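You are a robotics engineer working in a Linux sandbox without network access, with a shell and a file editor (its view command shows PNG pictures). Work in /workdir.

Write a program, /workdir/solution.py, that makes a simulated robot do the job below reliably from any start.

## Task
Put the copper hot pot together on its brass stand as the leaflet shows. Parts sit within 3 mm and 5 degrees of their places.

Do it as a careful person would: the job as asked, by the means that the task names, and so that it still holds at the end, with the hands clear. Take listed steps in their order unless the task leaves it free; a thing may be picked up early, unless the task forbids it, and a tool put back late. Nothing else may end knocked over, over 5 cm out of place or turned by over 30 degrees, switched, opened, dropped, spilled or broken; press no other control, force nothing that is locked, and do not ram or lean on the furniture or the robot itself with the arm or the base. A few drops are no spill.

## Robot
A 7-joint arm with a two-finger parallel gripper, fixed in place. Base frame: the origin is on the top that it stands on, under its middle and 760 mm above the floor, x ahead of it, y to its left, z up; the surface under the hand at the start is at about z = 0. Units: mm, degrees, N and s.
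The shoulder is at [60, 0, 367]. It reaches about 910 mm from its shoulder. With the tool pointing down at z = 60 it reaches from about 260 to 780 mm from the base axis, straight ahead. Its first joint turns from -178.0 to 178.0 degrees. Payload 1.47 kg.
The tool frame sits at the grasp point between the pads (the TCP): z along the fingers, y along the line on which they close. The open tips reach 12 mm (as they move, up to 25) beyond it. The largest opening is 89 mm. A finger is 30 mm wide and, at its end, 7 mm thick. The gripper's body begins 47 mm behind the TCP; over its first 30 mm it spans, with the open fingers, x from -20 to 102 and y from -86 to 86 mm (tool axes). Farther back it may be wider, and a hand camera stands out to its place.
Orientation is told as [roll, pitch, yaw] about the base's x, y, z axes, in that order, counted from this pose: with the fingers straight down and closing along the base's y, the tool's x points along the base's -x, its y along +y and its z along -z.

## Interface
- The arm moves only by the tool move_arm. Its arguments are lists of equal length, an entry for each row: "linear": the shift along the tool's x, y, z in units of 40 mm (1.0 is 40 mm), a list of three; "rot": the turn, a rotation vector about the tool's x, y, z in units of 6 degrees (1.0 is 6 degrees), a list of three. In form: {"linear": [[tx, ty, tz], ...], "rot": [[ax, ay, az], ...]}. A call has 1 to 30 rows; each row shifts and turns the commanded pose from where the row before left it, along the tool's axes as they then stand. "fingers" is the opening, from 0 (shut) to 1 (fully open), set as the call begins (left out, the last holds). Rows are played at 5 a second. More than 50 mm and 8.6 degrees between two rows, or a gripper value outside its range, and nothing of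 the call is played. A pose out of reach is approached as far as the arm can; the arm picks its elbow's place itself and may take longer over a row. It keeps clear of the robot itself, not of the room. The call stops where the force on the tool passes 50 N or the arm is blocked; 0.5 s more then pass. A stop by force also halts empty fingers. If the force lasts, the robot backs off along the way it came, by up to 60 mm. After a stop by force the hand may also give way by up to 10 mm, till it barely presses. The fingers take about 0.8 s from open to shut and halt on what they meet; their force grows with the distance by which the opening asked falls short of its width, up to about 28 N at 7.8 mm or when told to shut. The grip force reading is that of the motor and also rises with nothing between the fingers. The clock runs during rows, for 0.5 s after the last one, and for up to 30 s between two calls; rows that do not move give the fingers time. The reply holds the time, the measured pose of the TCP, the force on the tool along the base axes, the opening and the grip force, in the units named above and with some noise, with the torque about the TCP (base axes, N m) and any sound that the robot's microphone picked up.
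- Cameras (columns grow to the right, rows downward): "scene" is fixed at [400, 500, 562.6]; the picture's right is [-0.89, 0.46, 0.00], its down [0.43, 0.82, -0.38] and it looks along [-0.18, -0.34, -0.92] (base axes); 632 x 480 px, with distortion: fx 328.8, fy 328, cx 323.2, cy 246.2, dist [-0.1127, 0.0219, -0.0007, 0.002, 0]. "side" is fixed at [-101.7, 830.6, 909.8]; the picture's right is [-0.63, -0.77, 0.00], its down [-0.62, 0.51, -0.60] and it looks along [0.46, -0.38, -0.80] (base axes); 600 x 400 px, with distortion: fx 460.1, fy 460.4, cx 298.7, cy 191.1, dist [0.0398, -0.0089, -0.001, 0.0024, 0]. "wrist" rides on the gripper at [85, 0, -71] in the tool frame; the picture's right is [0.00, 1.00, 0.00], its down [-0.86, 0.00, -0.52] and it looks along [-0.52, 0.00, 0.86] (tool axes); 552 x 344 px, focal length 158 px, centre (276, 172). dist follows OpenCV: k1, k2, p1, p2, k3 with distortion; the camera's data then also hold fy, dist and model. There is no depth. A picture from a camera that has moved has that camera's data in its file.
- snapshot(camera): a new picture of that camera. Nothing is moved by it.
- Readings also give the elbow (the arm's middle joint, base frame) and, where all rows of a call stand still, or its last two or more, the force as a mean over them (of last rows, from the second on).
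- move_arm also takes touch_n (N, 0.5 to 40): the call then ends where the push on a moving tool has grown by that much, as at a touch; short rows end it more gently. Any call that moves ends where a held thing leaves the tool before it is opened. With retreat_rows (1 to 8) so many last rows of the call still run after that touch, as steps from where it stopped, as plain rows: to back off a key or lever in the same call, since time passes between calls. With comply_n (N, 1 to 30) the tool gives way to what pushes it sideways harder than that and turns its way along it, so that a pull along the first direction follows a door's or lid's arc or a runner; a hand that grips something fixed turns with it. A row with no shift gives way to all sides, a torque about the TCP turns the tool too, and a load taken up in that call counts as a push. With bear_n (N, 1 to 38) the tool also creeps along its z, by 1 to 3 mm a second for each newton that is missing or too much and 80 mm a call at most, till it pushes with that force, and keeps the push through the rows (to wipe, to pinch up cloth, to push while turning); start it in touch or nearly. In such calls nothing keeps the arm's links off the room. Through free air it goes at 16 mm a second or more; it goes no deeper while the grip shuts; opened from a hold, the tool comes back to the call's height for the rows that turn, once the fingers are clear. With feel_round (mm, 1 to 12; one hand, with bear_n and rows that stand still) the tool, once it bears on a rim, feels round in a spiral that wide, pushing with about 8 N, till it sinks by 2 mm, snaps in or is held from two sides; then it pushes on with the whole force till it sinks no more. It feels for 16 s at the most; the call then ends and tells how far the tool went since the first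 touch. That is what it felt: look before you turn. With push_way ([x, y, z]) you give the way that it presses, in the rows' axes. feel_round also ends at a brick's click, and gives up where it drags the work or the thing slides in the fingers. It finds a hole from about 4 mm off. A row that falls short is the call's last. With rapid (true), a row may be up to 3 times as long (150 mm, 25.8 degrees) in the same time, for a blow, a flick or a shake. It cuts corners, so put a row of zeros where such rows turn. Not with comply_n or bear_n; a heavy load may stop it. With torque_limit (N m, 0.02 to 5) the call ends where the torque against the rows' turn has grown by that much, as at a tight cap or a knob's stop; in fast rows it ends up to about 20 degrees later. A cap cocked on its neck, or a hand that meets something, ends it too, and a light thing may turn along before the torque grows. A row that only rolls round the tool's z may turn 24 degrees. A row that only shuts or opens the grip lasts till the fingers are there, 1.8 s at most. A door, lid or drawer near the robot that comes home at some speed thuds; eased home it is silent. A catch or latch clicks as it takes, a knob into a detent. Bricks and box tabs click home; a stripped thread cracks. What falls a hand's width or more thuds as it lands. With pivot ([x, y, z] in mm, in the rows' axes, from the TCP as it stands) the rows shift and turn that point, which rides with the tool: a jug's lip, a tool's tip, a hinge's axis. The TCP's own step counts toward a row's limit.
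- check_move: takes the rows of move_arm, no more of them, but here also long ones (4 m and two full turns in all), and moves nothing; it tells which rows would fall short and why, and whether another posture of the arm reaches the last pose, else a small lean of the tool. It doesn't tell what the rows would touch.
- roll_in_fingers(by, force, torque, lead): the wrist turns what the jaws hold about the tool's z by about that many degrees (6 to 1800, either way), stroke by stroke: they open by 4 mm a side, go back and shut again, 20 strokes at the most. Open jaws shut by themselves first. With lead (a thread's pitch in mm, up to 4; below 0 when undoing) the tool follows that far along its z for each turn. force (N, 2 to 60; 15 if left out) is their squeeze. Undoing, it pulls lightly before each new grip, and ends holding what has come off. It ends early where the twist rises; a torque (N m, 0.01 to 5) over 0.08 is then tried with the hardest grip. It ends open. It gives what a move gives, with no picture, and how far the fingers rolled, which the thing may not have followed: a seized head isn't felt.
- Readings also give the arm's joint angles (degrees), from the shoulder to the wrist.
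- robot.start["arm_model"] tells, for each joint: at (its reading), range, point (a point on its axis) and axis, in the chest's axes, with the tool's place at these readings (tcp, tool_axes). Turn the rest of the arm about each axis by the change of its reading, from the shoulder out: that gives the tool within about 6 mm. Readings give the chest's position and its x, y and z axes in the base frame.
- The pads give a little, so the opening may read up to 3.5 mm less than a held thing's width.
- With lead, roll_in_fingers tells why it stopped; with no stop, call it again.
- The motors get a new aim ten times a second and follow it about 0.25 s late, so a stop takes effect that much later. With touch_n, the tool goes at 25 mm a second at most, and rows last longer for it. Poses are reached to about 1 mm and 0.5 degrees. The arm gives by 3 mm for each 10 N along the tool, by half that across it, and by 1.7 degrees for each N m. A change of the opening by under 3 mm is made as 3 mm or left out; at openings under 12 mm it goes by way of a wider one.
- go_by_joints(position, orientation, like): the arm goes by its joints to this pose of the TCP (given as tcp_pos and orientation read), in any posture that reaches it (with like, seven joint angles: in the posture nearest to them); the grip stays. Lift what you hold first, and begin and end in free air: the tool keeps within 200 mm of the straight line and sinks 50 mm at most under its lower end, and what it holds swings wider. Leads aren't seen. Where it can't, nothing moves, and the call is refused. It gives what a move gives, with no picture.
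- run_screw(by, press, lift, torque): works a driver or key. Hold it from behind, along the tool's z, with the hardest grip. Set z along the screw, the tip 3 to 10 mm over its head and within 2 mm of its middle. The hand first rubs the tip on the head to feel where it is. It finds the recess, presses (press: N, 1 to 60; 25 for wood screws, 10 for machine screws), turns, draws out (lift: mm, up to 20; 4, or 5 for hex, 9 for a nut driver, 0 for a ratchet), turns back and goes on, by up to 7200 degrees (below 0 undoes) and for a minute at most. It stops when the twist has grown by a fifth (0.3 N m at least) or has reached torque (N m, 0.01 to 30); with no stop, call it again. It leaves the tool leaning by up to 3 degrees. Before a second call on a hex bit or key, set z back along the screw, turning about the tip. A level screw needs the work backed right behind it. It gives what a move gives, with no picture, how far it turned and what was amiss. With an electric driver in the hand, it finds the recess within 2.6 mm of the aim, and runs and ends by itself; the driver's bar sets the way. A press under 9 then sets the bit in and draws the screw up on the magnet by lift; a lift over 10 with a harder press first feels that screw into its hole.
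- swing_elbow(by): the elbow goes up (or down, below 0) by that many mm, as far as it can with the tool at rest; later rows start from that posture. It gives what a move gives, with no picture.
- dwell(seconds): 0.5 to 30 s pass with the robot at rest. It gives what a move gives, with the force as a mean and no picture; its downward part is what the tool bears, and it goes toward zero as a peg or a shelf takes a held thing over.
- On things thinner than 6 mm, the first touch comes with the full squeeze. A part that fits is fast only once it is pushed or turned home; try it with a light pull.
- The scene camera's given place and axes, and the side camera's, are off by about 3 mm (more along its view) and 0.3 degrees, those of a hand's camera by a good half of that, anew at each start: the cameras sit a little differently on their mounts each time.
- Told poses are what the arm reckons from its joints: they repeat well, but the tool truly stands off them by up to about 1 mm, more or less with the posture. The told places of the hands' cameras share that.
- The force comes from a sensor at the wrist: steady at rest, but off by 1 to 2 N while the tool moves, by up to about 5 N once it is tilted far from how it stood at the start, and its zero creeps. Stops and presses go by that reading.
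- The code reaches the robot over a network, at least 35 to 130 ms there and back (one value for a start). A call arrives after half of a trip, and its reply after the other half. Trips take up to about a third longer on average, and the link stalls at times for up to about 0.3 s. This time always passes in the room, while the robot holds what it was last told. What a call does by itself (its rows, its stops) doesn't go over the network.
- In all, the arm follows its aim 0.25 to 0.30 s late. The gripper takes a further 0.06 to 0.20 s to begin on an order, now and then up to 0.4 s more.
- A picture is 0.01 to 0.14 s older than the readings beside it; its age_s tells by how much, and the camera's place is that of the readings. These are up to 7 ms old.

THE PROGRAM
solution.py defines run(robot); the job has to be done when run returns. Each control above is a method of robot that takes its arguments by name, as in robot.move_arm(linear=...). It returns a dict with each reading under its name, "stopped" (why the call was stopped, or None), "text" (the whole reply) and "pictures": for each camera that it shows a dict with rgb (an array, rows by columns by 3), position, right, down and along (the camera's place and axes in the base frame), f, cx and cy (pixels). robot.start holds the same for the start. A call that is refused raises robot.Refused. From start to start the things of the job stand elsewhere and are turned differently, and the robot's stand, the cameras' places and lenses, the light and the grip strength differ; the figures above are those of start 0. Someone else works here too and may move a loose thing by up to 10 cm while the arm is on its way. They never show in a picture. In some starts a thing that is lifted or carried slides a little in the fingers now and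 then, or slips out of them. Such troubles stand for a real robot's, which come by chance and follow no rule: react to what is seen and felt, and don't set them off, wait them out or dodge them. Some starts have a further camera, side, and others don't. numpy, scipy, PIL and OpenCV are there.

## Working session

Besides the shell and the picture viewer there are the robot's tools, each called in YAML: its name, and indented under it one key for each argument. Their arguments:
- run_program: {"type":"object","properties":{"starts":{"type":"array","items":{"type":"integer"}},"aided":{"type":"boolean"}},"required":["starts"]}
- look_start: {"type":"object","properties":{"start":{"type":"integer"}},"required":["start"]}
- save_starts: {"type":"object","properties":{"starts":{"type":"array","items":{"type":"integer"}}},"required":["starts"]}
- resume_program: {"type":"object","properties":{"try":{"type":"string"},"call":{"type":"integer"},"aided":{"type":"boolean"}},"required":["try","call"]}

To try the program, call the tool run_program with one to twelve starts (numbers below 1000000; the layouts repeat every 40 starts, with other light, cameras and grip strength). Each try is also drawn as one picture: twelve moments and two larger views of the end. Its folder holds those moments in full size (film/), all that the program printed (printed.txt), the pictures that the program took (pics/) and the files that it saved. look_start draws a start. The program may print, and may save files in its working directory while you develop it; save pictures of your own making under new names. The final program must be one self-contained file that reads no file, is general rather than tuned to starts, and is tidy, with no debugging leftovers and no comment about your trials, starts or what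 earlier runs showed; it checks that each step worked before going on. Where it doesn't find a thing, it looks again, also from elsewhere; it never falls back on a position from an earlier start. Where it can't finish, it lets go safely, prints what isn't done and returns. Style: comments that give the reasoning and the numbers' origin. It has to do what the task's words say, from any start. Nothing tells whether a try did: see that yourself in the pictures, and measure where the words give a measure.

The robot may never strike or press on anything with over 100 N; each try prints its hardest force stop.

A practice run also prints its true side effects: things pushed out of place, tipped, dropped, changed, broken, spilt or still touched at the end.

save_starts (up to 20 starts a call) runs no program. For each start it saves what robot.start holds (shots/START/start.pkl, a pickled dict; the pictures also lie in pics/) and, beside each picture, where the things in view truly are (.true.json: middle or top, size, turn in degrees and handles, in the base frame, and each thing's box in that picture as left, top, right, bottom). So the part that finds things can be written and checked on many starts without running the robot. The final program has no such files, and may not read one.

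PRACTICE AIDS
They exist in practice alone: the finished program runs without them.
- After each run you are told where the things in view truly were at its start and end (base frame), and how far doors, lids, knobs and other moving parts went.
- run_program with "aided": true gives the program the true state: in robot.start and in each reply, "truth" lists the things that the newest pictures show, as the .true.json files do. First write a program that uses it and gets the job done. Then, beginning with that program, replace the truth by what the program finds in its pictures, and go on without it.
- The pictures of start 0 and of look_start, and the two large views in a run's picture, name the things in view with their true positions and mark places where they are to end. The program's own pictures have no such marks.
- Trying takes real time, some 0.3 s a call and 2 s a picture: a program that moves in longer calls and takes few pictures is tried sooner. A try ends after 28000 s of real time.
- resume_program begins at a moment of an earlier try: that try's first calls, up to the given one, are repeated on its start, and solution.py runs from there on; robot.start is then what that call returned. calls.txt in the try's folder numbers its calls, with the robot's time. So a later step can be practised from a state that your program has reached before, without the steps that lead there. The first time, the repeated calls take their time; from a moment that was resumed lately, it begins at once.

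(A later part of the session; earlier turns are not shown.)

```bash
cd /workdir; sed -n 1,250p src/h_job.py
```

```text
# ----------------------------------------------------------------- the job

TRIES = 20  # for each part; standing up one that has fallen over takes up to four
HIGH = 380  # well above the leaflet, which is the tallest thing at 265 mm
FALLEN = 40  # the tilt beyond which a part is stood up on the table before it is fitted
ALL_ROUND = -135, -45, 45, 135  # rolls of the camera for a fallen part, so that no sheet is seen only edge on


class Job:
    def __init__(self, robot):
        self.arm = Arm(robot)
        self.scene = Scene(self.arm)
        self.held = None  # the part in the fingers
        self.grasp = None  # its pose in the tool's axes
        self.square = None  # the heading of the table's edge
        self.done = []

    # Getting about

    def go(self, *way, **options):
        """As Arm.go; the held part's pose follows."""
        try:
            return self.arm.go(*way, **options)
        finally:
            if self.held:
                self.scene.at[self.held] = self.arm.tool @ self.grasp

    def travel(self, goal):
        way = route(self.arm, self.scene, goal, self.held)
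        for leg in np.array_split(way, 1 + int(3 * norm((goal - self.arm.tool)[:3, 2]))):  # by 20 degrees of lean
            self.go(*leg, step=22 if self.held else 35)
            self.arm.raise_elbow()

    def rise(self):
        """Goes up above everything, and by the joints to over the stand, which undoes a cramped posture."""
        with contextlib.suppress(Setback):  # from a cramped posture the tool may get only near the aim
            self.go(raised(self.arm.tool, max(HIGH - self.arm.tool[2, 3], 0)))
        self.arm.swing_to(self.over(self.scene.middle("stand"), HIGH))

    def creep(self, goal):
        """Goes slowly where nothing should be in the way."""
        if self.go(goal, step=5, touch_n=8):  # above the 5 N by which the force may read wrong
            self.go(raised(self.arm.tool, 10))
            raise Setback("something was in the hand's way")

    def views_from(self, tool, rolls=(-85, 85)):
        """Pictures with the camera on opposite sides of the tool, so that its errors cancel."""
        roll, views = self.arm.postures([tool])[0][0, 6], []
        limit = 155 - max(rolls)  # keeps the last joint off its stops
        for angle in sorted(np.clip(wrapped(roll, 180), -limit, limit) - roll + np.array(rolls), key=abs, reverse=True):
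            self.travel(tool @ turn(angle * Z))
            views.append(self.scene.look())
        return views

    def over(self, place, height):
        """A tool pose for looking down on a place, within the arm's easy reach."""
        azimuth, radius = self.arm.azimuth(place), np.clip(norm((place - self.arm.foot)[:2]), 280, 690)
        return pose(self.arm.foot + radius * toward(azimuth) + height * Z) @ hand(azimuth)

    # Finding things

    def sweep(self, radius, azimuths):
        """Pictures of the whole table."""
        arm, views = self.arm, []
        self.go(raised(arm.tool, max(HIGH - arm.tool[2, 3], 0)))
        for azimuth in sorted(azimuths, reverse=bool(arm.azimuth(arm.tool[:3, 3]) > np.mean(azimuths))):
            arm.swing_to(pose(arm.foot + radius * toward(azimuth) + HIGH * Z) @ hand(azimuth, 15))
            views.append(self.scene.look())
        return views + [self.scene.look("scene")]

    def survey(self):
        """Finds every thing; what one sweep misses is sought from a nearer and a farther one."""
        arm, scene, views = self.arm, self.scene, []
        missing = ["leaflet", "stand", "pot", "lid", "rack", "cup", "flue", "cap", "ring"]  # what hides most first
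        found = collections.defaultdict(list)
        # The cameras' mounts aren't measured yet, so a small part may match only faintly. Such a match
        # counts once the other sweeps show no better; every part is seen from close before it is taken.
        for radius, azimuths, enough in ((460, range(-65, 80, 45), 0.5), (380, range(-80, 90, 40), SEEN),
                                         (560, range(-70, 100, 40), THERE)):
            views = self.sweep(radius, azimuths)
            for name in list(missing):
                found[name].append(scene.search_table(name, views, arm.foot, 900))
                merit, at = best_of(found[name])
                if merit > enough:
                    scene.at[name] = at
                    missing.remove(name)
            if not missing:
                break
        else:
            raise Stuck("not found: " + ", ".join(missing))
        for name in DIVIDERS:  # too thin to see from here; they are looked at before they are taken
            scene.at[name], scene.on[name] = scene.free_slots(name)[0], "rack"
        scene.mark_ground()
        self.square = edge_heading(views, scene.at["stand"][:3, 3], heading(scene.at["leaflet"][:, 0]))
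        self.rise()
        self.calibrate()

    def calibrate(self):
        """Takes the pictures for Scene.calibrate; anew, if someone moves the stand meanwhile."""
        scene = self.scene
        for _ in range(3):
            before, views = scene.at["stand"], []
            for height, roll in (220, 0), (110, -85), (110, 85), (110, 0):
                self.travel(self.over(scene.middle("stand"), height) @ turn(roll * Z))
                views.append(scene.look())
            scene.refresh(views[-1])
            if apart(scene.at["stand"], before) < 8:
                return scene.calibrate(views)
        raise Stuck("the stand doesn't stay in one place")

    def sightings(self, name):
        """Lists of (quality, pose) for a lost part, each from a wider or slower search than the last."""
        scene, shape, last = self.scene, SHAPES[name], self.scene.middle(name)

        def look_round(place):
            return self.views_from(self.over(place, place[2] + shape.bound + 70), ALL_ROUND)

        def confirmed(*found):  # a faint match is judged by pictures from all round it
            merit, at = best_of(found)
            if THERE < merit < SURE:
                close = [view.without(scene.others(name)) for view in look_round(moved(at, shape.middle))]
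                merit, at = scene.best_fit(name, close, [at], scene.others(name), (4, 4, 1, 1, 1, 8))
            return [(merit, at)] if merit and scene.can_rest(name, at) else []

        rests = [] if name in DIVIDERS else list(FALLS[name].rests)  # steel has no colour to go by
        views = look_round(last)
        scene.refresh(views[-1], name)
        # A divider that slips as it is lifted drops back into the rack, while the hand goes on for up to a
        # second, or 110 mm. An empty slot's dark line looks much like its edge, so the fingers decide.
        for slot in scene.free_slots(name):
            if norm(slot[:2, 3] - last[:2]) < 110 and norm(turn_between(slot, scene.at[name])) < 90:
                if self.feel_for(name, slot):
                    yield [(1, slot)]
        # It may have come straight down: into its place, or as it was.
        expected = [seat for seat in self.seats(name) if norm(seat[:2, 3] - last[:2]) < 40]
        expected += [scene.at[name]] if scene.can_rest(name, scene.at[name]) else []
        found = [scene.best_fit(name, views, [at], scene.others(name), (1.5, 1.5, 0.5, 0, 0, 1.5)) for at in expected]
        yield [(merit + SEEN - THERE, at) for merit, at in found] + confirmed(  # where it is expected, less is enough
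            *[scene.search_table(name, views, last, 300, rest) for rest in rests])
        for askew in False, True:
            yield confirmed(scene.search_fallen(name, views, last, askew))
        if rests:
            self.rise()
            views = self.sweep(480, range(-70, 100, 40))
            self.rise()
            yield confirmed(*[scene.search_table(name, views, last, 900, rest) for rest in rests])
        places = last * (1, 1, 0) + 190 * toward(np.arange(0, 360, 60))
        for place in places[scene.outside(places) < 100]:
            yield confirmed(scene.search_fallen(name, look_round(place), place, False))

    def find(self, name):
        """Finds a part that has fallen or isn't where it was."""
        scene, found = self.scene, []
        skin = moved(scene.at[name], SHAPES[name].skin)
        scene.at[name] = raised(scene.at[name], min((scene.skyline(name, within=0)(skin) - skin[:, 2]).max(), 0))
        for enough in SEEN, (SEEN + THERE) / 2:  # the second round asks less, as steel may mirror the table
            for search, more in enumerate(self.sightings(name)):
                found += more
                merit, at = max([match for match in found if match[0] > enough], default=(0, None),
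                                key=lambda match: match[0] - apart(match[1], scene.at[name]) / 3000)  # near ones first
                if merit > (SURE if search < 2 else enough):  # a weak match only counts once all near by is tried
                    scene.at[name] = at
                    scene.on.pop(name, None)
                    if any(apart(at, slot) < 6 for slot in scene.free_slots(name)):
                        scene.on[name] = "rack"
                    return
        raise Stuck(f"the {name} is nowhere to be seen")

    # Putting a part in its place

    def seats(self, name):
        """The poses in which a part is in its place."""
        step, at = STEPS[name], self.scene.at
        # The leaflet shows the handles toward the reader and away, and the dividers and knobs across.
        base = pose(at[step.base][:3, 3]) @ turn((heading(at["pot"][:, 0]) if step.base == "pot" else self.square) * Z)
        if name not in DIVIDERS:
            return [base @ pose(step.seat)]
        slots = [base @ turn(angle * Z) @ pose(step.seat) for angle in (0, 180)]
        return [slot for slot in slots if all(apart(slot, at[other]) > 20 for other in self.done if other in DIVIDERS)]

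    def seat_like(self, name, like):
        """Of the poses in which a part is in its place, the nearest to this one."""
        seat, period = min(self.seats(name), key=lambda seat: apart(seat, like)), STEPS[name].period
        if SHAPES[name].round:
            return unspun(seat, like)
        return seat @ turn(period * round(heading((inverse(seat) @ like)[:, 0]) / period) * Z)

    def seated(self, name):
        """Whether a part is within the task's 3 mm, and half its 5 degrees, as the pot's and lid's errors add up."""
        at = self.scene.at[name]
        seat = self.seat_like(name, at)
        return apart(at, seat) < 3 and norm(turn_between(at, seat)) < 2.5

    def take(self, name, move):
        """Grips a part. Tells False, and leaves it, if it has moved since the grip was chosen."""
        arm, scene, planned = self.arm, self.scene, self.scene.at[name]
        arm.fingers(move.width + SPARE)
        lying = tilt(planned) > FALLEN
        views = (self.views_from(self.over(scene.middle(name), 90), ALL_ROUND) if lying
                 else self.views_from(raised(planned @ move.hold, 65)))
        scene.refresh(views[-1])
        if apart(scene.at[name], planned) > SPARE / 2:
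            return False
        if name in scene.on:  # the rack's edges are plainer than a divider's, which can only shift along its slot
            # One that has dropped back may be cocked, with an end on the rack's top, 12 mm over the
            # slot's floor, or may stand on another of its edges.
            cocked = [planned @ pose((15 * end, 0, 7)) @ turn(-20 * end * Y, DIVIDER.middle) for end in (1, -1)]
            cocked += [planned @ DIVIDER.grounded(turn(rest)) for rest in FALLS[name].rests if rest[1]]
            seen = (scene.refit("rack", views, (12, 12, 1, 0, 0, 8))
                    and scene.refit(name, views, (2, 0.3, 0.3, 0, 0, 0.3), (4, 2, 6, 5, 10, 3), axes=planned[:3, :3],
                                    margin=0.07, elsewhere=cocked))
        else:
            seen = scene.refit(name, views, (12, 12, 1, 0, 0, 8), (12, 12, 6, 12, 12, 12))
        if not seen:
            raise Setback(f"the {name} isn't where it was")
        if apart(scene.at[name], planned) > SPARE / 2 or norm(turn_between(scene.at[name], planned)) > 8:
            return False
        self.travel(raised(scene.at[name] @ move.hold, 50))
        for height in 8, 0:  # the last short move corrects the longer one's error
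            self.creep(raised(scene.at[name] @ move.hold, height))
        if lying and name in DIVIDERS:  # it is only 3 mm thick, so the table is felt; the tips sink 2 mm as they shut
            self.go(raised(arm.tool, -8), step=0.6, touch_n=3)
            self.go(raised(arm.tool, 2))
        if not lying and scene.missing(name, scene.look()):
            raise Setback(f"the {name} isn't between the fingers")
        arm.fingers(0)
        if abs(arm.gap - move.width) > min(3.5, move.width / 2):  # the pads give by up to 3.5 mm
            raise Setback(f"the fingers shut to {arm.gap:.1f} mm on the {name}")
        self.held = name
        scene.on.pop(name, None)
        self.grasp = inverse(arm.tool) @ scene.at[name]
        self.see_offset(scene.look())
        return True

    def see_offset(self, view):
        """The pads centre a part, but under load they stand about a millimetre to one side."""
        name, shape, tool = self.held, SHAPES[self.held], self.arm.tool
        self.grasp[1, 3] -= moved(self.grasp, shape.middle)[1]
        at = fit(shape, tool @ self.grasp, [view], self.scene.others(name), (0, 1, 0, 0, 0, 0), tool[:3, :3])
        if apart(at, tool @ self.grasp) < 1.5:  # any farther, and it is some other edge that was matched
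            self.grasp = inverse(tool) @ at
        self.scene.at[name] = tool @ self.grasp

    def drag(self, name, move):
        """Draws a part into the open. Whatever happens, the hand leaves along its fingers, as it came."""
        if move.hold is None:
            raise Setback(f"the hand can't get at the {name}")
        arm, tool, shift = self.arm, self.scene.at[name] @ move.hold, move.goal @ inverse(self.scene.at[name])
        opening = move.width and move.width + SPARE
        arm.fingers(opening)
```

```bash
cd /workdir; sed -n 250,500p src/h_job.py
```

```text
        arm.fingers(opening)
        self.travel(raised(tool, 8) @ BACK)
        self.creep(raised(tool, 8) @ BACK)
        try:
            self.creep(raised(tool, 8))
            if move.width:
                self.creep(tool)
                arm.fingers(0)
                self.go(raised(tool, 2), shift @ raised(tool, 2), step=5, touch_n=8)
            else:  # under 6 N the pads grip it better than the table does
                self.go(raised(tool, -8), step=1, touch_n=3)
                arm.press(between(arm.tool, shift @ arm.tool, 3, 5), 6)
        finally:
            arm.fingers(opening)
            self.go(raised(arm.tool, 8), raised(arm.tool, 8) @ BACK, step=8, touch_n=12)
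        self.scene.at[name] = move.goal

    def see_grasp(self, view, goal):
        """Sees whether the held part has slid or swung between the pads, and can still be brought to the goal."""
        arm, scene, name, tool = self.arm, self.scene, self.held, self.arm.tool
        before, spin, pads = scene.at[name], not SHAPES[name].round, moved(tool, (tip(arm.gap) - 8) * Z)
        # The grip was measured from two sides, so this one picture must be clearly better to overrule it.
        seen = scene.refit(name, [view], np.zeros(6), (5, 0.3, 10, 0, 0, 8 * spin),
                           (15, 0.3, 30, 0, 15, 25 * spin), axes=tool[:3, :3], margin=0.06,
                           elsewhere=[turn(angle * tool[:3, 1], pads) @ before for angle in (-40, -22, 22, 40)])
        if not seen and name != "cap":  # the cap shows only faintly against the lid's copper
            raise Setback(f"the {name} isn't seen between the fingers")
        self.grasp = inverse(tool) @ scene.at[name]
        if apart(scene.at[name], before) > 1:
            print(f"The {name} has slid by {apart(scene.at[name], before):.0f} mm in the fingers.")
        if tilt(inverse(before) @ scene.at[name]) > 8:
            if awkwardness(arm, scene, name, [goal @ inverse(self.grasp)], round(arm.gap))[0] == np.inf:
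                raise Setback(f"the {name} has swung too far in the fingers")
            self.travel(raised(goal, STEPS[name].depth + 12) @ inverse(self.grasp))

    def feel_grasp(self, slot):
        """Feels how a divider sits in the fingers, as the camera sees it only edge on.

        Its lower edge is set on the pot's rim, 48 mm over the pot's floor, at two places, which
        tells its height and its slant. Then its inner edge is brought against the chimney.
        """
        self.go(raised(self.arm.tool, 25))
        near, far = (self.lower(slot @ pose(out * X), 60, lift=12) for out in (28, 48))
        slant = np.clip(heading((20, near - far)), -20, 20) * (abs(near - far) > 0.7)
        self.grasp = self.grasp @ pose((48 - near) * Z) @ turn(slant * Y)
        for out in 48, 14:
            self.go(slot @ pose((out, 0, 54)) @ inverse(self.grasp), step=5)
        if self.go(slot @ pose((-16, 0, 54)) @ inverse(self.grasp), step=0.6, touch_n=3):
            felt = (inverse(slot) @ self.scene.at[self.held])[0, 3]
            self.grasp = self.grasp @ pose((-1.7 - felt) * X)  # there the chimney is 1.7 mm inside the seated edge

    def lower(self, goal, depth, lift=0):
        """Lifts the held part, brings it over the goal and lowers it till it rests; slowly from the given depth.

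        Tells how far above the goal it rests.
        """
        tool = goal @ inverse(self.grasp)
        height = self.arm.tool[2, 3] + lift - tool[2, 3]
        above = raised(tool, min(height, depth + 4))
        touch = 9 if self.held == "pot" else 4  # the pot's own 5 N come off the hand first
        if lift:
            self.go(raised(self.arm.tool, lift), step=5)
        if not self.go(raised(tool, height), above, step=4, touch_n=touch):
            if not self.go(above, raised(tool, -12), step=1.5, touch_n=touch):
                raise Setback(f"the {self.held} meets nothing to rest on")
        return self.scene.at[self.held][2, 3] - goal[2, 3]

    def ease_in(self, goal, depth, lift=0):
        """As lower; then a light push that gives way sideways lets a round part slide down its seat's chamfer."""
        height = self.lower(goal, depth, lift)
        if self.held not in DIVIDERS and 1 < height < 7:
            self.arm.press([], 5, comply_n=1)
            self.scene.at[self.held] = self.arm.tool @ self.grasp
        return self.scene.at[self.held][2, 3] - goal[2, 3]

    def nudges(self, height):
        """What to try, in the held part's axes, when it rests too high. The fits leave about 1 mm of play."""
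        if self.held not in DIVIDERS:
            return [pose(radius * toward(angle)) for radius, pitch in ((1.2, 60), (2.4, 40))
                    for angle in range(0, 360, pitch)]
        if height < 38:  # between the chimney's ribs, and on those of the wall
            return [turn(angle * Z, -24 * X) for angle in (1, -1, 2, -2)]
        return [pose(y * Y) for y in (0.9, -0.9, 1.8, -1.8)] if height < 46 else []  # higher up is the pot's rim

    def feel_in(self, goal, depth, enough):
        """Lowers the held part into its place, trying round about where it catches. Tells whether it is in."""
        height = self.ease_in(goal, depth)
        nudges = self.nudges(height)
        while height > enough and nudges:
            trial = goal @ nudges.pop(0)
            lift = max(height + 3, 11) - (self.scene.at[self.held] - goal)[2, 3]
            lower = self.ease_in(trial, depth, lift)
            if lower < max(height - 1.5, enough):
                goal, height, nudges = trial, lower, self.nudges(lower)
        return height <= enough

    def release(self):
        self.arm.fingers(self.arm.gap + SPARE)
        self.held = None
        self.go(raised(self.arm.tool, 50), step=12)

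    def set_down(self, goal):
        name = self.held
        self.travel(goal @ inverse(self.grasp))
        if moved(goal, SHAPES[name].skin)[:, 2].min() > 10:  # the hand has no room to go down to the table
            self.creep(goal @ inverse(self.grasp))
        else:
            self.lower(goal, 3)
        self.release()
        self.scene.at[name] = goal

    def insert(self, goal):
        """Carries the held part over its place, looks at both once more, and lowers it in."""
        scene, name, depth = self.scene, self.held, STEPS[self.held].depth
        for _ in range(2):
            self.travel(raised(goal, depth + 12) @ inverse(self.grasp))
            view = scene.look()
            if name in DIVIDERS:  # seen edge on, it shows nothing more
                self.see_offset(view)
            else:
                self.see_grasp(view, goal)
            scene.refresh(view, name)
            goal, before = self.seat_like(name, goal), goal
            if apart(goal, before) > 8:
                continue
            if name in DIVIDERS:  # 25 mm above the floor both ends are between their ribs, which lead it home
                done = self.feel_in(goal, depth, 25)
                if not done:
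                    self.feel_grasp(goal)
                    done = self.feel_in(goal, depth, 25)
            else:
                done = self.feel_in(goal, depth, 3)
            if done:
                self.release()
                scene.at[name] = goal
                return
        raise Setback(f"the {name} doesn't go down into its place")

    def review(self, tool):
        """Takes two pictures of the work, and corrects by them where it stands."""
        views = self.views_from(tool)
        self.scene.refit("pot" if "pot" in self.done else "stand", views, (2, 2, 0.5, 0, 0, 2))
        return views

    def feel_for(self, name, slot):
        """Tells whether the fingers find a divider in this slot, and if so notes it there."""
        arm, scene, there = self.arm, self.scene, False
        before, scene.at[name] = scene.at[name], slot
        move = best_move(arm, scene, name, [slot], 360)
        with contextlib.suppress(Setback):  # what is in the fingers' way doesn't stand in the slot
            if move.hold is not None:
                arm.fingers(move.width + SPARE)
                self.travel(raised(slot @ move.hold, 50))
                self.creep(slot @ move.hold)
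                arm.fingers(0)
                there = arm.holding
                self.release()
        scene.at[name] = slot if there else before
        return there

    def check(self, name):
        """Tells from two pictures whether a part sits in its place."""
        scene, at = self.scene, self.scene.at[name]
        top = moved(at, SHAPES[name].height * Z)
        roll = heading(at[:, 0]) if name in DIVIDERS else self.arm.azimuth(top)  # a divider is seen from its faces
        views = self.review(pose(top + 55 * Z) @ hand(roll))
        if name in DIVIDERS:  # between its ribs it can only stand too high; it mirrors the pot, so it shows faintly
            seat = self.seat_like(name, at)
            choices = [raised(seat, height) for height in range(0, 45, 6)]
            scene.at[name] = max(choices, key=lambda choice: quality(DIVIDER, choice, views, scene.others(name)))
            seen = scene.refit(name, views, (0.5, 0.5, 0, 0, 0, 1)) or self.feel_for(name, seat)
        else:
            seen = scene.refit(name, views, (2, 2, 1, 0, 0, 3), (4, 4, 8, 8, 8, 8), margin=0.06)
        if not seen:
            raise Setback(f"the {name} isn't seen in its place")
        return self.seated(name)

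    def let_go(self):
        """Frees the hand after a setback; what it still holds is stood on the table."""
        arm, scene = self.arm, self.scene
        for _ in range(3):
            if self.held and arm.holding:
                goals = free_spots(arm, scene, self.held, 1) @ [turn(angle * Z) for angle in ANY]
                costs = awkwardness(arm, scene, self.held, goals @ inverse(self.grasp), round(arm.gap))
                with contextlib.suppress(Setback):
                    return self.set_down(goals[costs.argmin()])
        with contextlib.suppress(Setback):
            self.release()

    def bring(self, name):
        """Moves a part to its place; or first stands it up, or nearer by where no one grip suits both ends."""
        arm, scene, seats = self.arm, self.scene, self.seats(name)
        spot, lying, direct = free_spots(arm, scene, name, 1)[0], tilt(scene.at[name]) > FALLEN, False
        if lying:
            move = righting_move(arm, scene, name)
        else:
            move = best_move(arm, scene, name, seats, STEPS[name].period)
            direct = move.cost < 40 or (name in DIVIDERS and move.hold is not None)
            if not direct:  # a divider is set down turned as in its slot, so that the slot's grip suits it there
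                nearer = (best_move(arm, scene, name, [unspun(spot, seat) for seat in seats], 360) if name in DIVIDERS
                          else best_move(arm, scene, name, [spot], ROUND))
                direct = move.cost < nearer.cost + 25
                move = move if direct else nearer
        if move.hold is None:
            self.drag(name, dragging_move(arm, scene, name))
            self.find(name)
        elif self.take(name, move):
            self.insert(move.goal) if direct else self.set_down(move.goal)
            if lying:
                self.find(name)

    def fit_part(self, name):
        """Brings a part to its place till it is seen to sit there."""
        trouble = None
        for _ in range(TRIES):
            try:
                if trouble:
                    if "fell short" in trouble:
                        self.rise()
                    self.find(name)
                    self.review(self.over(self.scene.middle("stand"), 110))  # the work may have been knocked
                    trouble = None
                if not self.seated(name):
                    self.bring(name)
                if self.seated(name) and self.check(name):
                    self.scene.on[name] = STEPS[name].base
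                    self.done.append(name)
                    return
            except Setback as setback:
                trouble = str(setback)
                print(f"Setback with the {name}: {trouble}.")
                self.let_go()
        raise Stuck(f"the {name} isn't in its place after {TRIES} tries")


def run(robot):
    job = Job(robot)
    try:
        job.survey()
        for name in STEPS:
            job.fit_part(name)
        print("The hot pot is put together." if job.seated("pot") else "All parts are on, but the pot has shifted.")
    except (Stuck, Setback, robot.Refused) as trouble:
        print(f"Stopped: {trouble}. Not done: {', '.join(name for name in STEPS if name not in job.done)}.")
    with contextlib.suppress(robot.Refused):
        job.let_go()
```

```bash
cd /workdir; cat src/c_things.py; cat src/a_geometry.py; ls runs/049_start373; ls runs | wc -l; df -h /workdir | tail -1
```

```text
def box(colour, x0, x1, y0, y1, z0, z1):
    return Plate(colour, [(x0, z0), (x1, z0), (x1, z1), (x0, z1)], y1 - y0, pose(Y * (y0 + y1) / 2))


def twice(solid):
    """A solid and its twin half a turn round."""
    twin = copy.copy(solid)
    twin.at = turn(180 * Z) @ solid.at
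    return solid, twin


# The kit's dimensions, measured in close pictures of it and with the fingers.
DULL = None
DIVIDER = Shape(Plate("steel", [(-26, 0), (14, 0), (26, 16.5), (26, 41), (-26, 41)], 3))
SHAPES = {
    "stand": Shape(Turned("brass", [
        (0, 0), (77.5, 0, DULL), (77.5, 3), (60.5, 8), (61, 54, DULL), (64, 54, DULL), (64, 58), (58.3, 58),
        (57.5, 8), (26, 8, DULL), (26, 15, DULL), (24, 15), (23, 8, DULL), (0, 8)])),
    "cup": Shape(
        Turned("steel", [(0, 0), (20, 0, DULL), (22, 1.5), (21.6, 30), (20.6, 26, DULL), (0, 26)]),
        Turned("pink", [(0, 26), (20.6, 26, DULL), (20.6, 28), (0, 28)])),
    "ring": Shape(Turned("black", [
        (23, 0), (26, 0), (26, 10.6), (15, 11), (15, 20), (11.5, 20), (11.5, 8), (23, 8, DULL)])),
    "pot": Shape(
        Turned("copper", [
            (53, 0, DULL), (56, 0), (56, 8, DULL), (67, 8, DULL), (79, 26, DULL), (80, 56, DULL), (84.4, 60),
            (77.5, 60), (76.5, 28, DULL), (66, 11.5), (23, 12), (21.3, 100), (17.5, 100, DULL),
            (17.5, 112, DULL), (15, 112), (20, 8, DULL), (53, 8, DULL)]),
        *twice(Plate("brass", [
            (15, 80), (20, 80), (20, 97), (14, 103), (-14, 103), (-20, 97), (-20, 80), (-15, 80), (-15, 94),
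            (-11, 98), (11, 98), (15, 94)], 2, pose(48 * Z) @ turn(90 * X)))),
    "first divider": DIVIDER,
    "second divider": DIVIDER,
    "lid": Shape(
        Turned("copper", [
            (72, 0, DULL), (75, 0), (76, 6, DULL), (82.2, 7.8), (26.8, 23.4), (27, 37), (23, 37),
            (23, 21, DULL), (72, 6, DULL)]),
        *twice(Turned("brass", [
            (0, 15), (3.5, 15, DULL), (3.5, 24, DULL), (7, 25, DULL), (7, 32), (0, 33)], pose(55 * X)))),
    "flue": Shape(Turned("brass", [(19.7, 0), (23, 0), (19, 66), (15.2, 66)])),
    "cap": Shape(
        Turned("copper", [(0, 0), (13, 0), (13.5, 8, DULL), (21, 8, DULL), (21, 10.5), (7.2, 15.3), (0, 15.3)]),
        Turned("black", [(0, 14), (7.5, 14, DULL), (7.5, 28.5), (0, 30)])),
    "rack": Shape(box("wood", -37.5, 37.5, -45, 45, 0, 18)),
    "leaflet": Shape(Plate("paper", [(-97, 1), (-94, 0), (58, 264), (55, 265)], 420, turn(90 * Z))),
    "pedestal": Shape(box("black", -150, 145, -140, 235, 0, 100)),  # the plate that the arm stands on
}

# A grip: the width there, how low on the part the fingers may reach, and how much higher than
# that a leaning pad's edge may cross the part's axis (a third of the band that can be held).
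Grip = collections.namedtuple("Grip", "width low rise")
# A step of the leaflet: what the part goes on, where on that, how deep it goes in, after what turn
# it looks the same again, and its grips, the best first.
Step = collections.namedtuple("Step", "base seat depth period grips")
ROUND = 15  # a round part is tried at every 15 degrees
ANY = range(0, 360, ROUND)
STEPS = {
    "cup": Step("stand", 8 * Z, 7, ROUND, [Grip(43.6, 12, 6), Grip(43.6, 4, 9)]),
    "ring": Step("cup", 22 * Z, 8, ROUND, [Grip(51.2, 2.5, 2.5)]),
    "pot": Step("stand", 50 * Z, 8, 180, [Grip(45.6, 58, 12), Grip(44.8, 70, 10)]),
    "first divider": Step("pot", (50, 0, 12), 110, 360, [Grip(3, 22, 7)]),
    "second divider": Step("pot", (50, 0, 12), 110, 360, [Grip(3, 22, 7)]),
    "lid": Step("pot", 54.5 * Z, 37, 180, [Grip(53, 25.5, 4)]),
    "flue": Step("pot", 100 * Z, 12, ROUND, [Grip(43.7, 14, 15), Grip(41.5, 34, 10)]),
    "cap": Step("flue", 58 * Z, 8, ROUND, [Grip(16, 16, 4), Grip(42, 3, 2)]),
}
DIVIDERS = "first divider", "second divider"


def across(width, height, spins=ANY):
    """Ways to pinch a part across its axis, each as the width and a frame whose y is the line of closing."""
    return [(width, turn(spin * Z) @ pose(height * Z)) for spin in spins]


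def endwise(height):
    """Ways to pinch a part by its top and its underside."""
    return [(height, pose(height / 2 * Z) @ turn(side * X)) for side in (90, -90)]


# A part that falls: the turns, from upright on, after which it can rest on the table, and the ways to pinch it.
Fall = collections.namedtuple("Fall", "rests pinches")
FALLS = {
    "cup": Fall(np.outer((0, 90, 180), X), across(43.6, 15) + endwise(30)),
    "ring": Fall(np.outer((0, 90, 180), X), across(51.2, 5) + endwise(20)),
    "pot": Fall([0 * X], across(44, 85)),
    "lid": Fall([0 * X], across(53, 33)),
    "flue": Fall(np.outer((0, 93.5, 180), X), across(42.5, 31) + endwise(66)),
    "cap": Fall(np.outer((0, 124, 180), X), across(42, 9) + endwise(30)),
    **dict.fromkeys(DIVIDERS, Fall([0 * X, 90 * X, -90 * X, 54 * Y, 90 * Y, -90 * Y, 180 * Y],
                                   across(3, 21, (0, 180)) + across(52, 31, (90, 270)) + endwise(41))),
}

# ------------------------------------------------------------ hand and arm

OPEN = 89


def tip(gap):
    """How far the finger tips reach beyond the TCP: they swing on links 55 mm long."""
    return np.sqrt(55 ** 2 - (gap / 2 - 9) ** 2) - 29.7


def hand_blocks(gap):
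    """The hand as blocks, each spanned between two sections (x0, x1, y0, y1, z) in the tool's axes.

    The sizes are the stated ones, filled in from pictures of the hand.
    """
    y, z = gap / 2, tip(gap)
    finger = [
        [(-16, 16, y, y + 7, z), (-16, 16, y, y + 7, z - 9)],
        [(-16, 16, y, y + 13, z - 9), (-16, 16, y, y + 14, z - 41)],
        [(-15, 15, y + 3, y + 19, z - 41), (-15, 15, y + 3, y + 22, z - 50)],
        [(-15, 15, y + 3, y + 19, z - 50), (-15, 15, 12, 36, -76)],
        [(-9, 9, y + 8, y + 22, z - 45), (-9, 9, y + 20, 0.8 * y + 51, z - 69)],
        [(-9, 9, y + 20, 0.8 * y + 51, z - 69), (-9, 9, 30, 0.7 * y + 55, -90)]]
    body = [
        [(-20, 20, -40, 40, -47), (-33, 33, -52, 52, -80)],
        [(-55, 33, -52, 52, -80), (-55, 37, -52, 52, -150)],
        [(-40, 40, -50, 50, -150), (-40, 40, -50, 50, -210)],
        [(74, 112, -15, 15, -66), (74, 112, -15, 15, -108)],  # the camera
        [(74, 112, -10, 10, -108), (30, 60, -10, 10, -135)]]  # its strut
    return finger + [[(a, b, -d, -c, e) for a, b, c, d, e in block] for block in finger], body


@functools.cache
def hand_points(gap):
    """Points all over the hand; close together on the fingers, which come nearest to things."""
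    points = []
    for blocks, spacing in zip(hand_blocks(gap), (6, 14)):
        for first, last in np.array(blocks):
            for x0, x1, y0, y1, z in np.linspace(first, last, int(abs(last[4] - first[4]) / spacing) + 2):
                xs, ys = (np.linspace(a, b, int((b - a) / spacing) + 2) for a, b in ((x0, x1), (y0, y1)))
                points += [grid(xs, [y0, y1], [z]), grid([x0, x1], ys[1:-1], [z])]
    return np.concatenate(points)


"""Puts the copper hot pot together on its brass stand.

The leaflet's order is: fuel cup, flame ring, pot, two dividers, lid, flue and damper cap.

There is no depth, so every thing has a model, whose outline is laid on the hand camera's pictures.
The arm first looks the whole table over, and measures the camera's mount on the stand. Then, for
each part, it picks a grip that has room at both ends of the move, looks at the part from two
sides, takes it, carries it low, looks how it sits in the fingers, lowers it by touch, and checks
from two sides that it is in its place. A part that has been moved or has fallen is sought, stood
up again if need be, and brought anew.
"""
import collections
import contextlib
import copy
import functools
import itertools

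import cv2
import numpy as np
from scipy import ndimage
from scipy.spatial import KDTree
from scipy.spatial.transform import Rotation

# ---------------------------------------------------------------- geometry
# Lengths are in mm and angles in degrees. A pose is a 4 x 4 matrix.

X, Y, Z = np.eye(3)


def pose(place=(0, 0, 0), axes=np.eye(3)):
    result = np.eye(4)
    result[:3, :3], result[:3, 3] = axes, place
    return result


def turn(vector, about=(0, 0, 0)):
    """The turn by a rotation vector about a point."""
    axes = Rotation.from_rotvec(vector, degrees=True).as_matrix()
    return pose(about - axes @ about, axes)


def raised(p, height):
    return pose(height * Z) @ p


def inverse(p):
    return pose(-p[:3, :3].T @ p[:3, 3], p[:3, :3].T)


def moved(p, points):
    return points @ p[:3, :3].T + p[:3, 3]


def nudged(p, change, about):
    """A pose shifted by change[:3] and turned by change[3:] about a point."""
    return pose(change[:3]) @ turn(change[3:], about) @ p


def turn_between(a, b):
    return Rotation.from_matrix(b[:3, :3] @ a[:3, :3].T).as_rotvec(degrees=True)


def unspun(p, like):
    """A pose turned about its own z till it is as near to another as it gets."""
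    own = inverse(p) @ like
    return p @ turn(heading((own[0, 0] + own[1, 1], own[1, 0] - own[0, 1])) * Z)


def apart(a, b):
    return norm(a[:3, 3] - b[:3, 3])


def norm(vectors):
    return np.linalg.norm(vectors, axis=-1)


def unit(vectors):
    return vectors / (norm(vectors)[..., None] + 1e-9)


def heading(vector):
    return np.degrees(np.arctan2(vector[1], vector[0]))


def toward(angle):
    """The level unit vector with this heading."""
    angle = np.radians(angle)
    return np.stack([np.cos(angle), np.sin(angle), 0 * angle], -1)


def wrapped(angle, period=360):
    return (angle + period / 2) % period - period / 2


def tilt(p):
    return np.degrees(np.arccos(np.clip(p[2, 2], -1, 1)))


def grid(*ranges):
    return np.stack(np.meshgrid(*ranges, indexing="ij"), -1).reshape(-1, len(ranges)).astype(float)


def square(centre, reach, pitch):
    """Places on the table round a centre."""
    span = np.arange(-reach, reach, pitch)
    return grid(span + centre[0], span + centre[1], [0])


def few(rows, most):
    return rows[::len(rows) // most + 1]


def along(a, b, spacing):
    """Points spread evenly between two points."""
    count = int(norm(b - a) / spacing) + 1
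    return a + (np.arange(count)[:, None] + 0.5) / count * (b - a)


calls.txt
film
film.png
pics
printed.txt
solution.py
249
/dev/vda        252G   16G   66G  19% /
```

```bash
cd /workdir; head -40 runs/049_start373/calls.txt | cut -c1-160; ls runs/049_start373/pics | head -30; cat runs/049_start373/printed.txt; ls runs | cut -d_ -f1 | uniq -c | tr '\n' ' '; cat dev/truth.py; cat dev/res.py
```

```text
1 1.6 s move_arm
2 5.1 s go_by_joints
3 6.1 s move_arm
4 6.2 s snapshot
5 8.7 s go_by_joints
6 10.4 s move_arm
7 10.5 s snapshot
8 13.0 s go_by_joints
9 15.0 s move_arm
10 15.1 s snapshot
11 17.5 s go_by_joints
12 19.3 s move_arm
13 19.4 s snapshot
14 19.5 s snapshot
15 35.9 s move_arm
16 38.1 s go_by_joints
17 39.1 s move_arm
18 40.9 s move_arm
19 41.0 s snapshot
20 44.9 s move_arm
21 44.9 s snapshot
22 50.6 s move_arm
23 50.7 s snapshot
24 54.0 s move_arm
25 54.0 s snapshot
26 55.8 s move_arm
27 59.5 s move_arm
28 59.5 s snapshot
29 65.2 s move_arm
30 66.2 s swing_elbow
31 66.3 s snapshot
32 66.5 s snapshot
33 70.2 s move_arm
34 72.8 s move_arm
35 74.0 s move_arm
36 74.0 s snapshot
37 75.5 s move_arm
38 75.5 s snapshot
39 78.9 s move_arm
40 78.9 s snapshot
000_scene.json
000_scene.png
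000_side.json
000_side.png
000_wrist.json
000_wrist.png
005_wrist.json
005_wrist.png
009_wrist.json
009_wrist.png
012_wrist.json
012_wrist.png
016_wrist.json
016_wrist.png
017_scene.json
017_scene.png
024_wrist.json
024_wrist.png
026_wrist.json
026_wrist.png
029_wrist.json
029_wrist.png
031_wrist.json
031_wrist.png
035_wrist.json
035_wrist.png
039_wrist.json
039_wrist.png
040_scene.json
040_scene.png
The cup has slid by 4 mm in the fingers.
The ring has slid by 3 mm in the fingers.
The ring has slid by 6 mm in the fingers.
The pot has slid by 5 mm in the fingers.
The lid has slid by 5 mm in the fingers.
The lid has slid by 5 mm in the fingers.
The flue has slid by 4 mm in the fingers.
The cap has slid by 4 mm in the fingers.
Setback with the cap: the cap doesn't go down into its place.
The cap has slid by 3 mm in the fingers.
Setback with the cap: the cap doesn't go down into its place.
The cap has slid by 33 mm in the fingers.
Setback with the cap: the cap meets nothing to rest on.
Setback with the cap: the cap doesn't go down into its place.
Setback with the cap: the cap doesn't go down into its place.
Setback with the cap: the cap doesn't go down into its place.
Setback with the cap: the cap doesn't go down into its place.
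The cap has slid by 4 mm in the fingers.
Setback with the cap: the cap doesn't go down into its place.
The hot pot is put together.
      1 003       1 004       1 005       1 006       1 007       1 008       1 009       4 010       6 011       1 012       8 013       1 014       4 015       3 016       1 017       3 018       6 019      10 020       1 021       4 022       4 023      10 024       5 025       5 026       3 027      10 028      12 029      12 030      12 031      12 032      12 033      12 034       1 035       1 036       6 037       4 038       3 039      12 040      12 041       1 042       6 043       1 044       1 045       8 046       1 047      12 048      12 049 import json,glob,pickle,numpy as np
def things(i):
    T={}
    for f in sorted(glob.glob(f'/workdir/shots/{i}/pics/*.true.json')):
        for t in json.load(open(f))['things']:
            T[(t['name'],tuple(t['centre']))]=t
    return list(T.values())
def start(i): return pickle.load(open(f'/workdir/shots/{i}/start.pkl','rb'))
SHORT={'steel fuel cup':'cup','black flame ring':'ring','copper chimney pot':'pot','steel divider':'div','copper ring lid':'lid','brass flue':'flue','damper cap':'cap','brass burner stand':'stand','leaflet':'leaf','divider rack':'rack'}
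import sys,pickle,base64
d=pickle.load(open(sys.argv[1],'rb'))   # a saved moment at which the part is held
import numpy as np
T=np.eye(4); T[:3,:3]=d['R']; T[:3,3]=d['tcp']
st=dict(at={k:v.tolist() for k,v in d['at'].items()},mount=d['mount'].tolist(),on=d['state'][0],done=d['state'][1],sq=float(d['state'][2]),ground=d['state'][3].tolist(),held=d['held'],grasp=(np.linalg.inv(T)@d['at'][d['held']]).tolist())
print(f'''
_ST={st!r}
def _sv(s):
    c=s.scene; c.at={{k:np.array(v) for k,v in _ST['at'].items()}}; c.mount=np.array(_ST['mount']); c.on=_ST['on']; s.done=list(_ST['done']); s.square=_ST['sq']; c.ground=np.float32(_ST['ground'])
Job.survey=_sv
_fp=Job.fit_part
Job.fit_part=lambda s,n: None if n in _ST['done'] else _fp(s,n)
_br=Job.bring
def _br2(s,n):
    if _ST['held']:
        s.held,_ST['held'],s.grasp=_ST['held'],None,np.array(_ST['grasp']); s.scene.at[n]=s.arm.tool@s.grasp
        log('resumed',s.arm.reading.get('stopped'),s.arm.gap); raise Setback('the held thing left the tool')
    return _br(s,n)
Job.bring=_br2
''')
```

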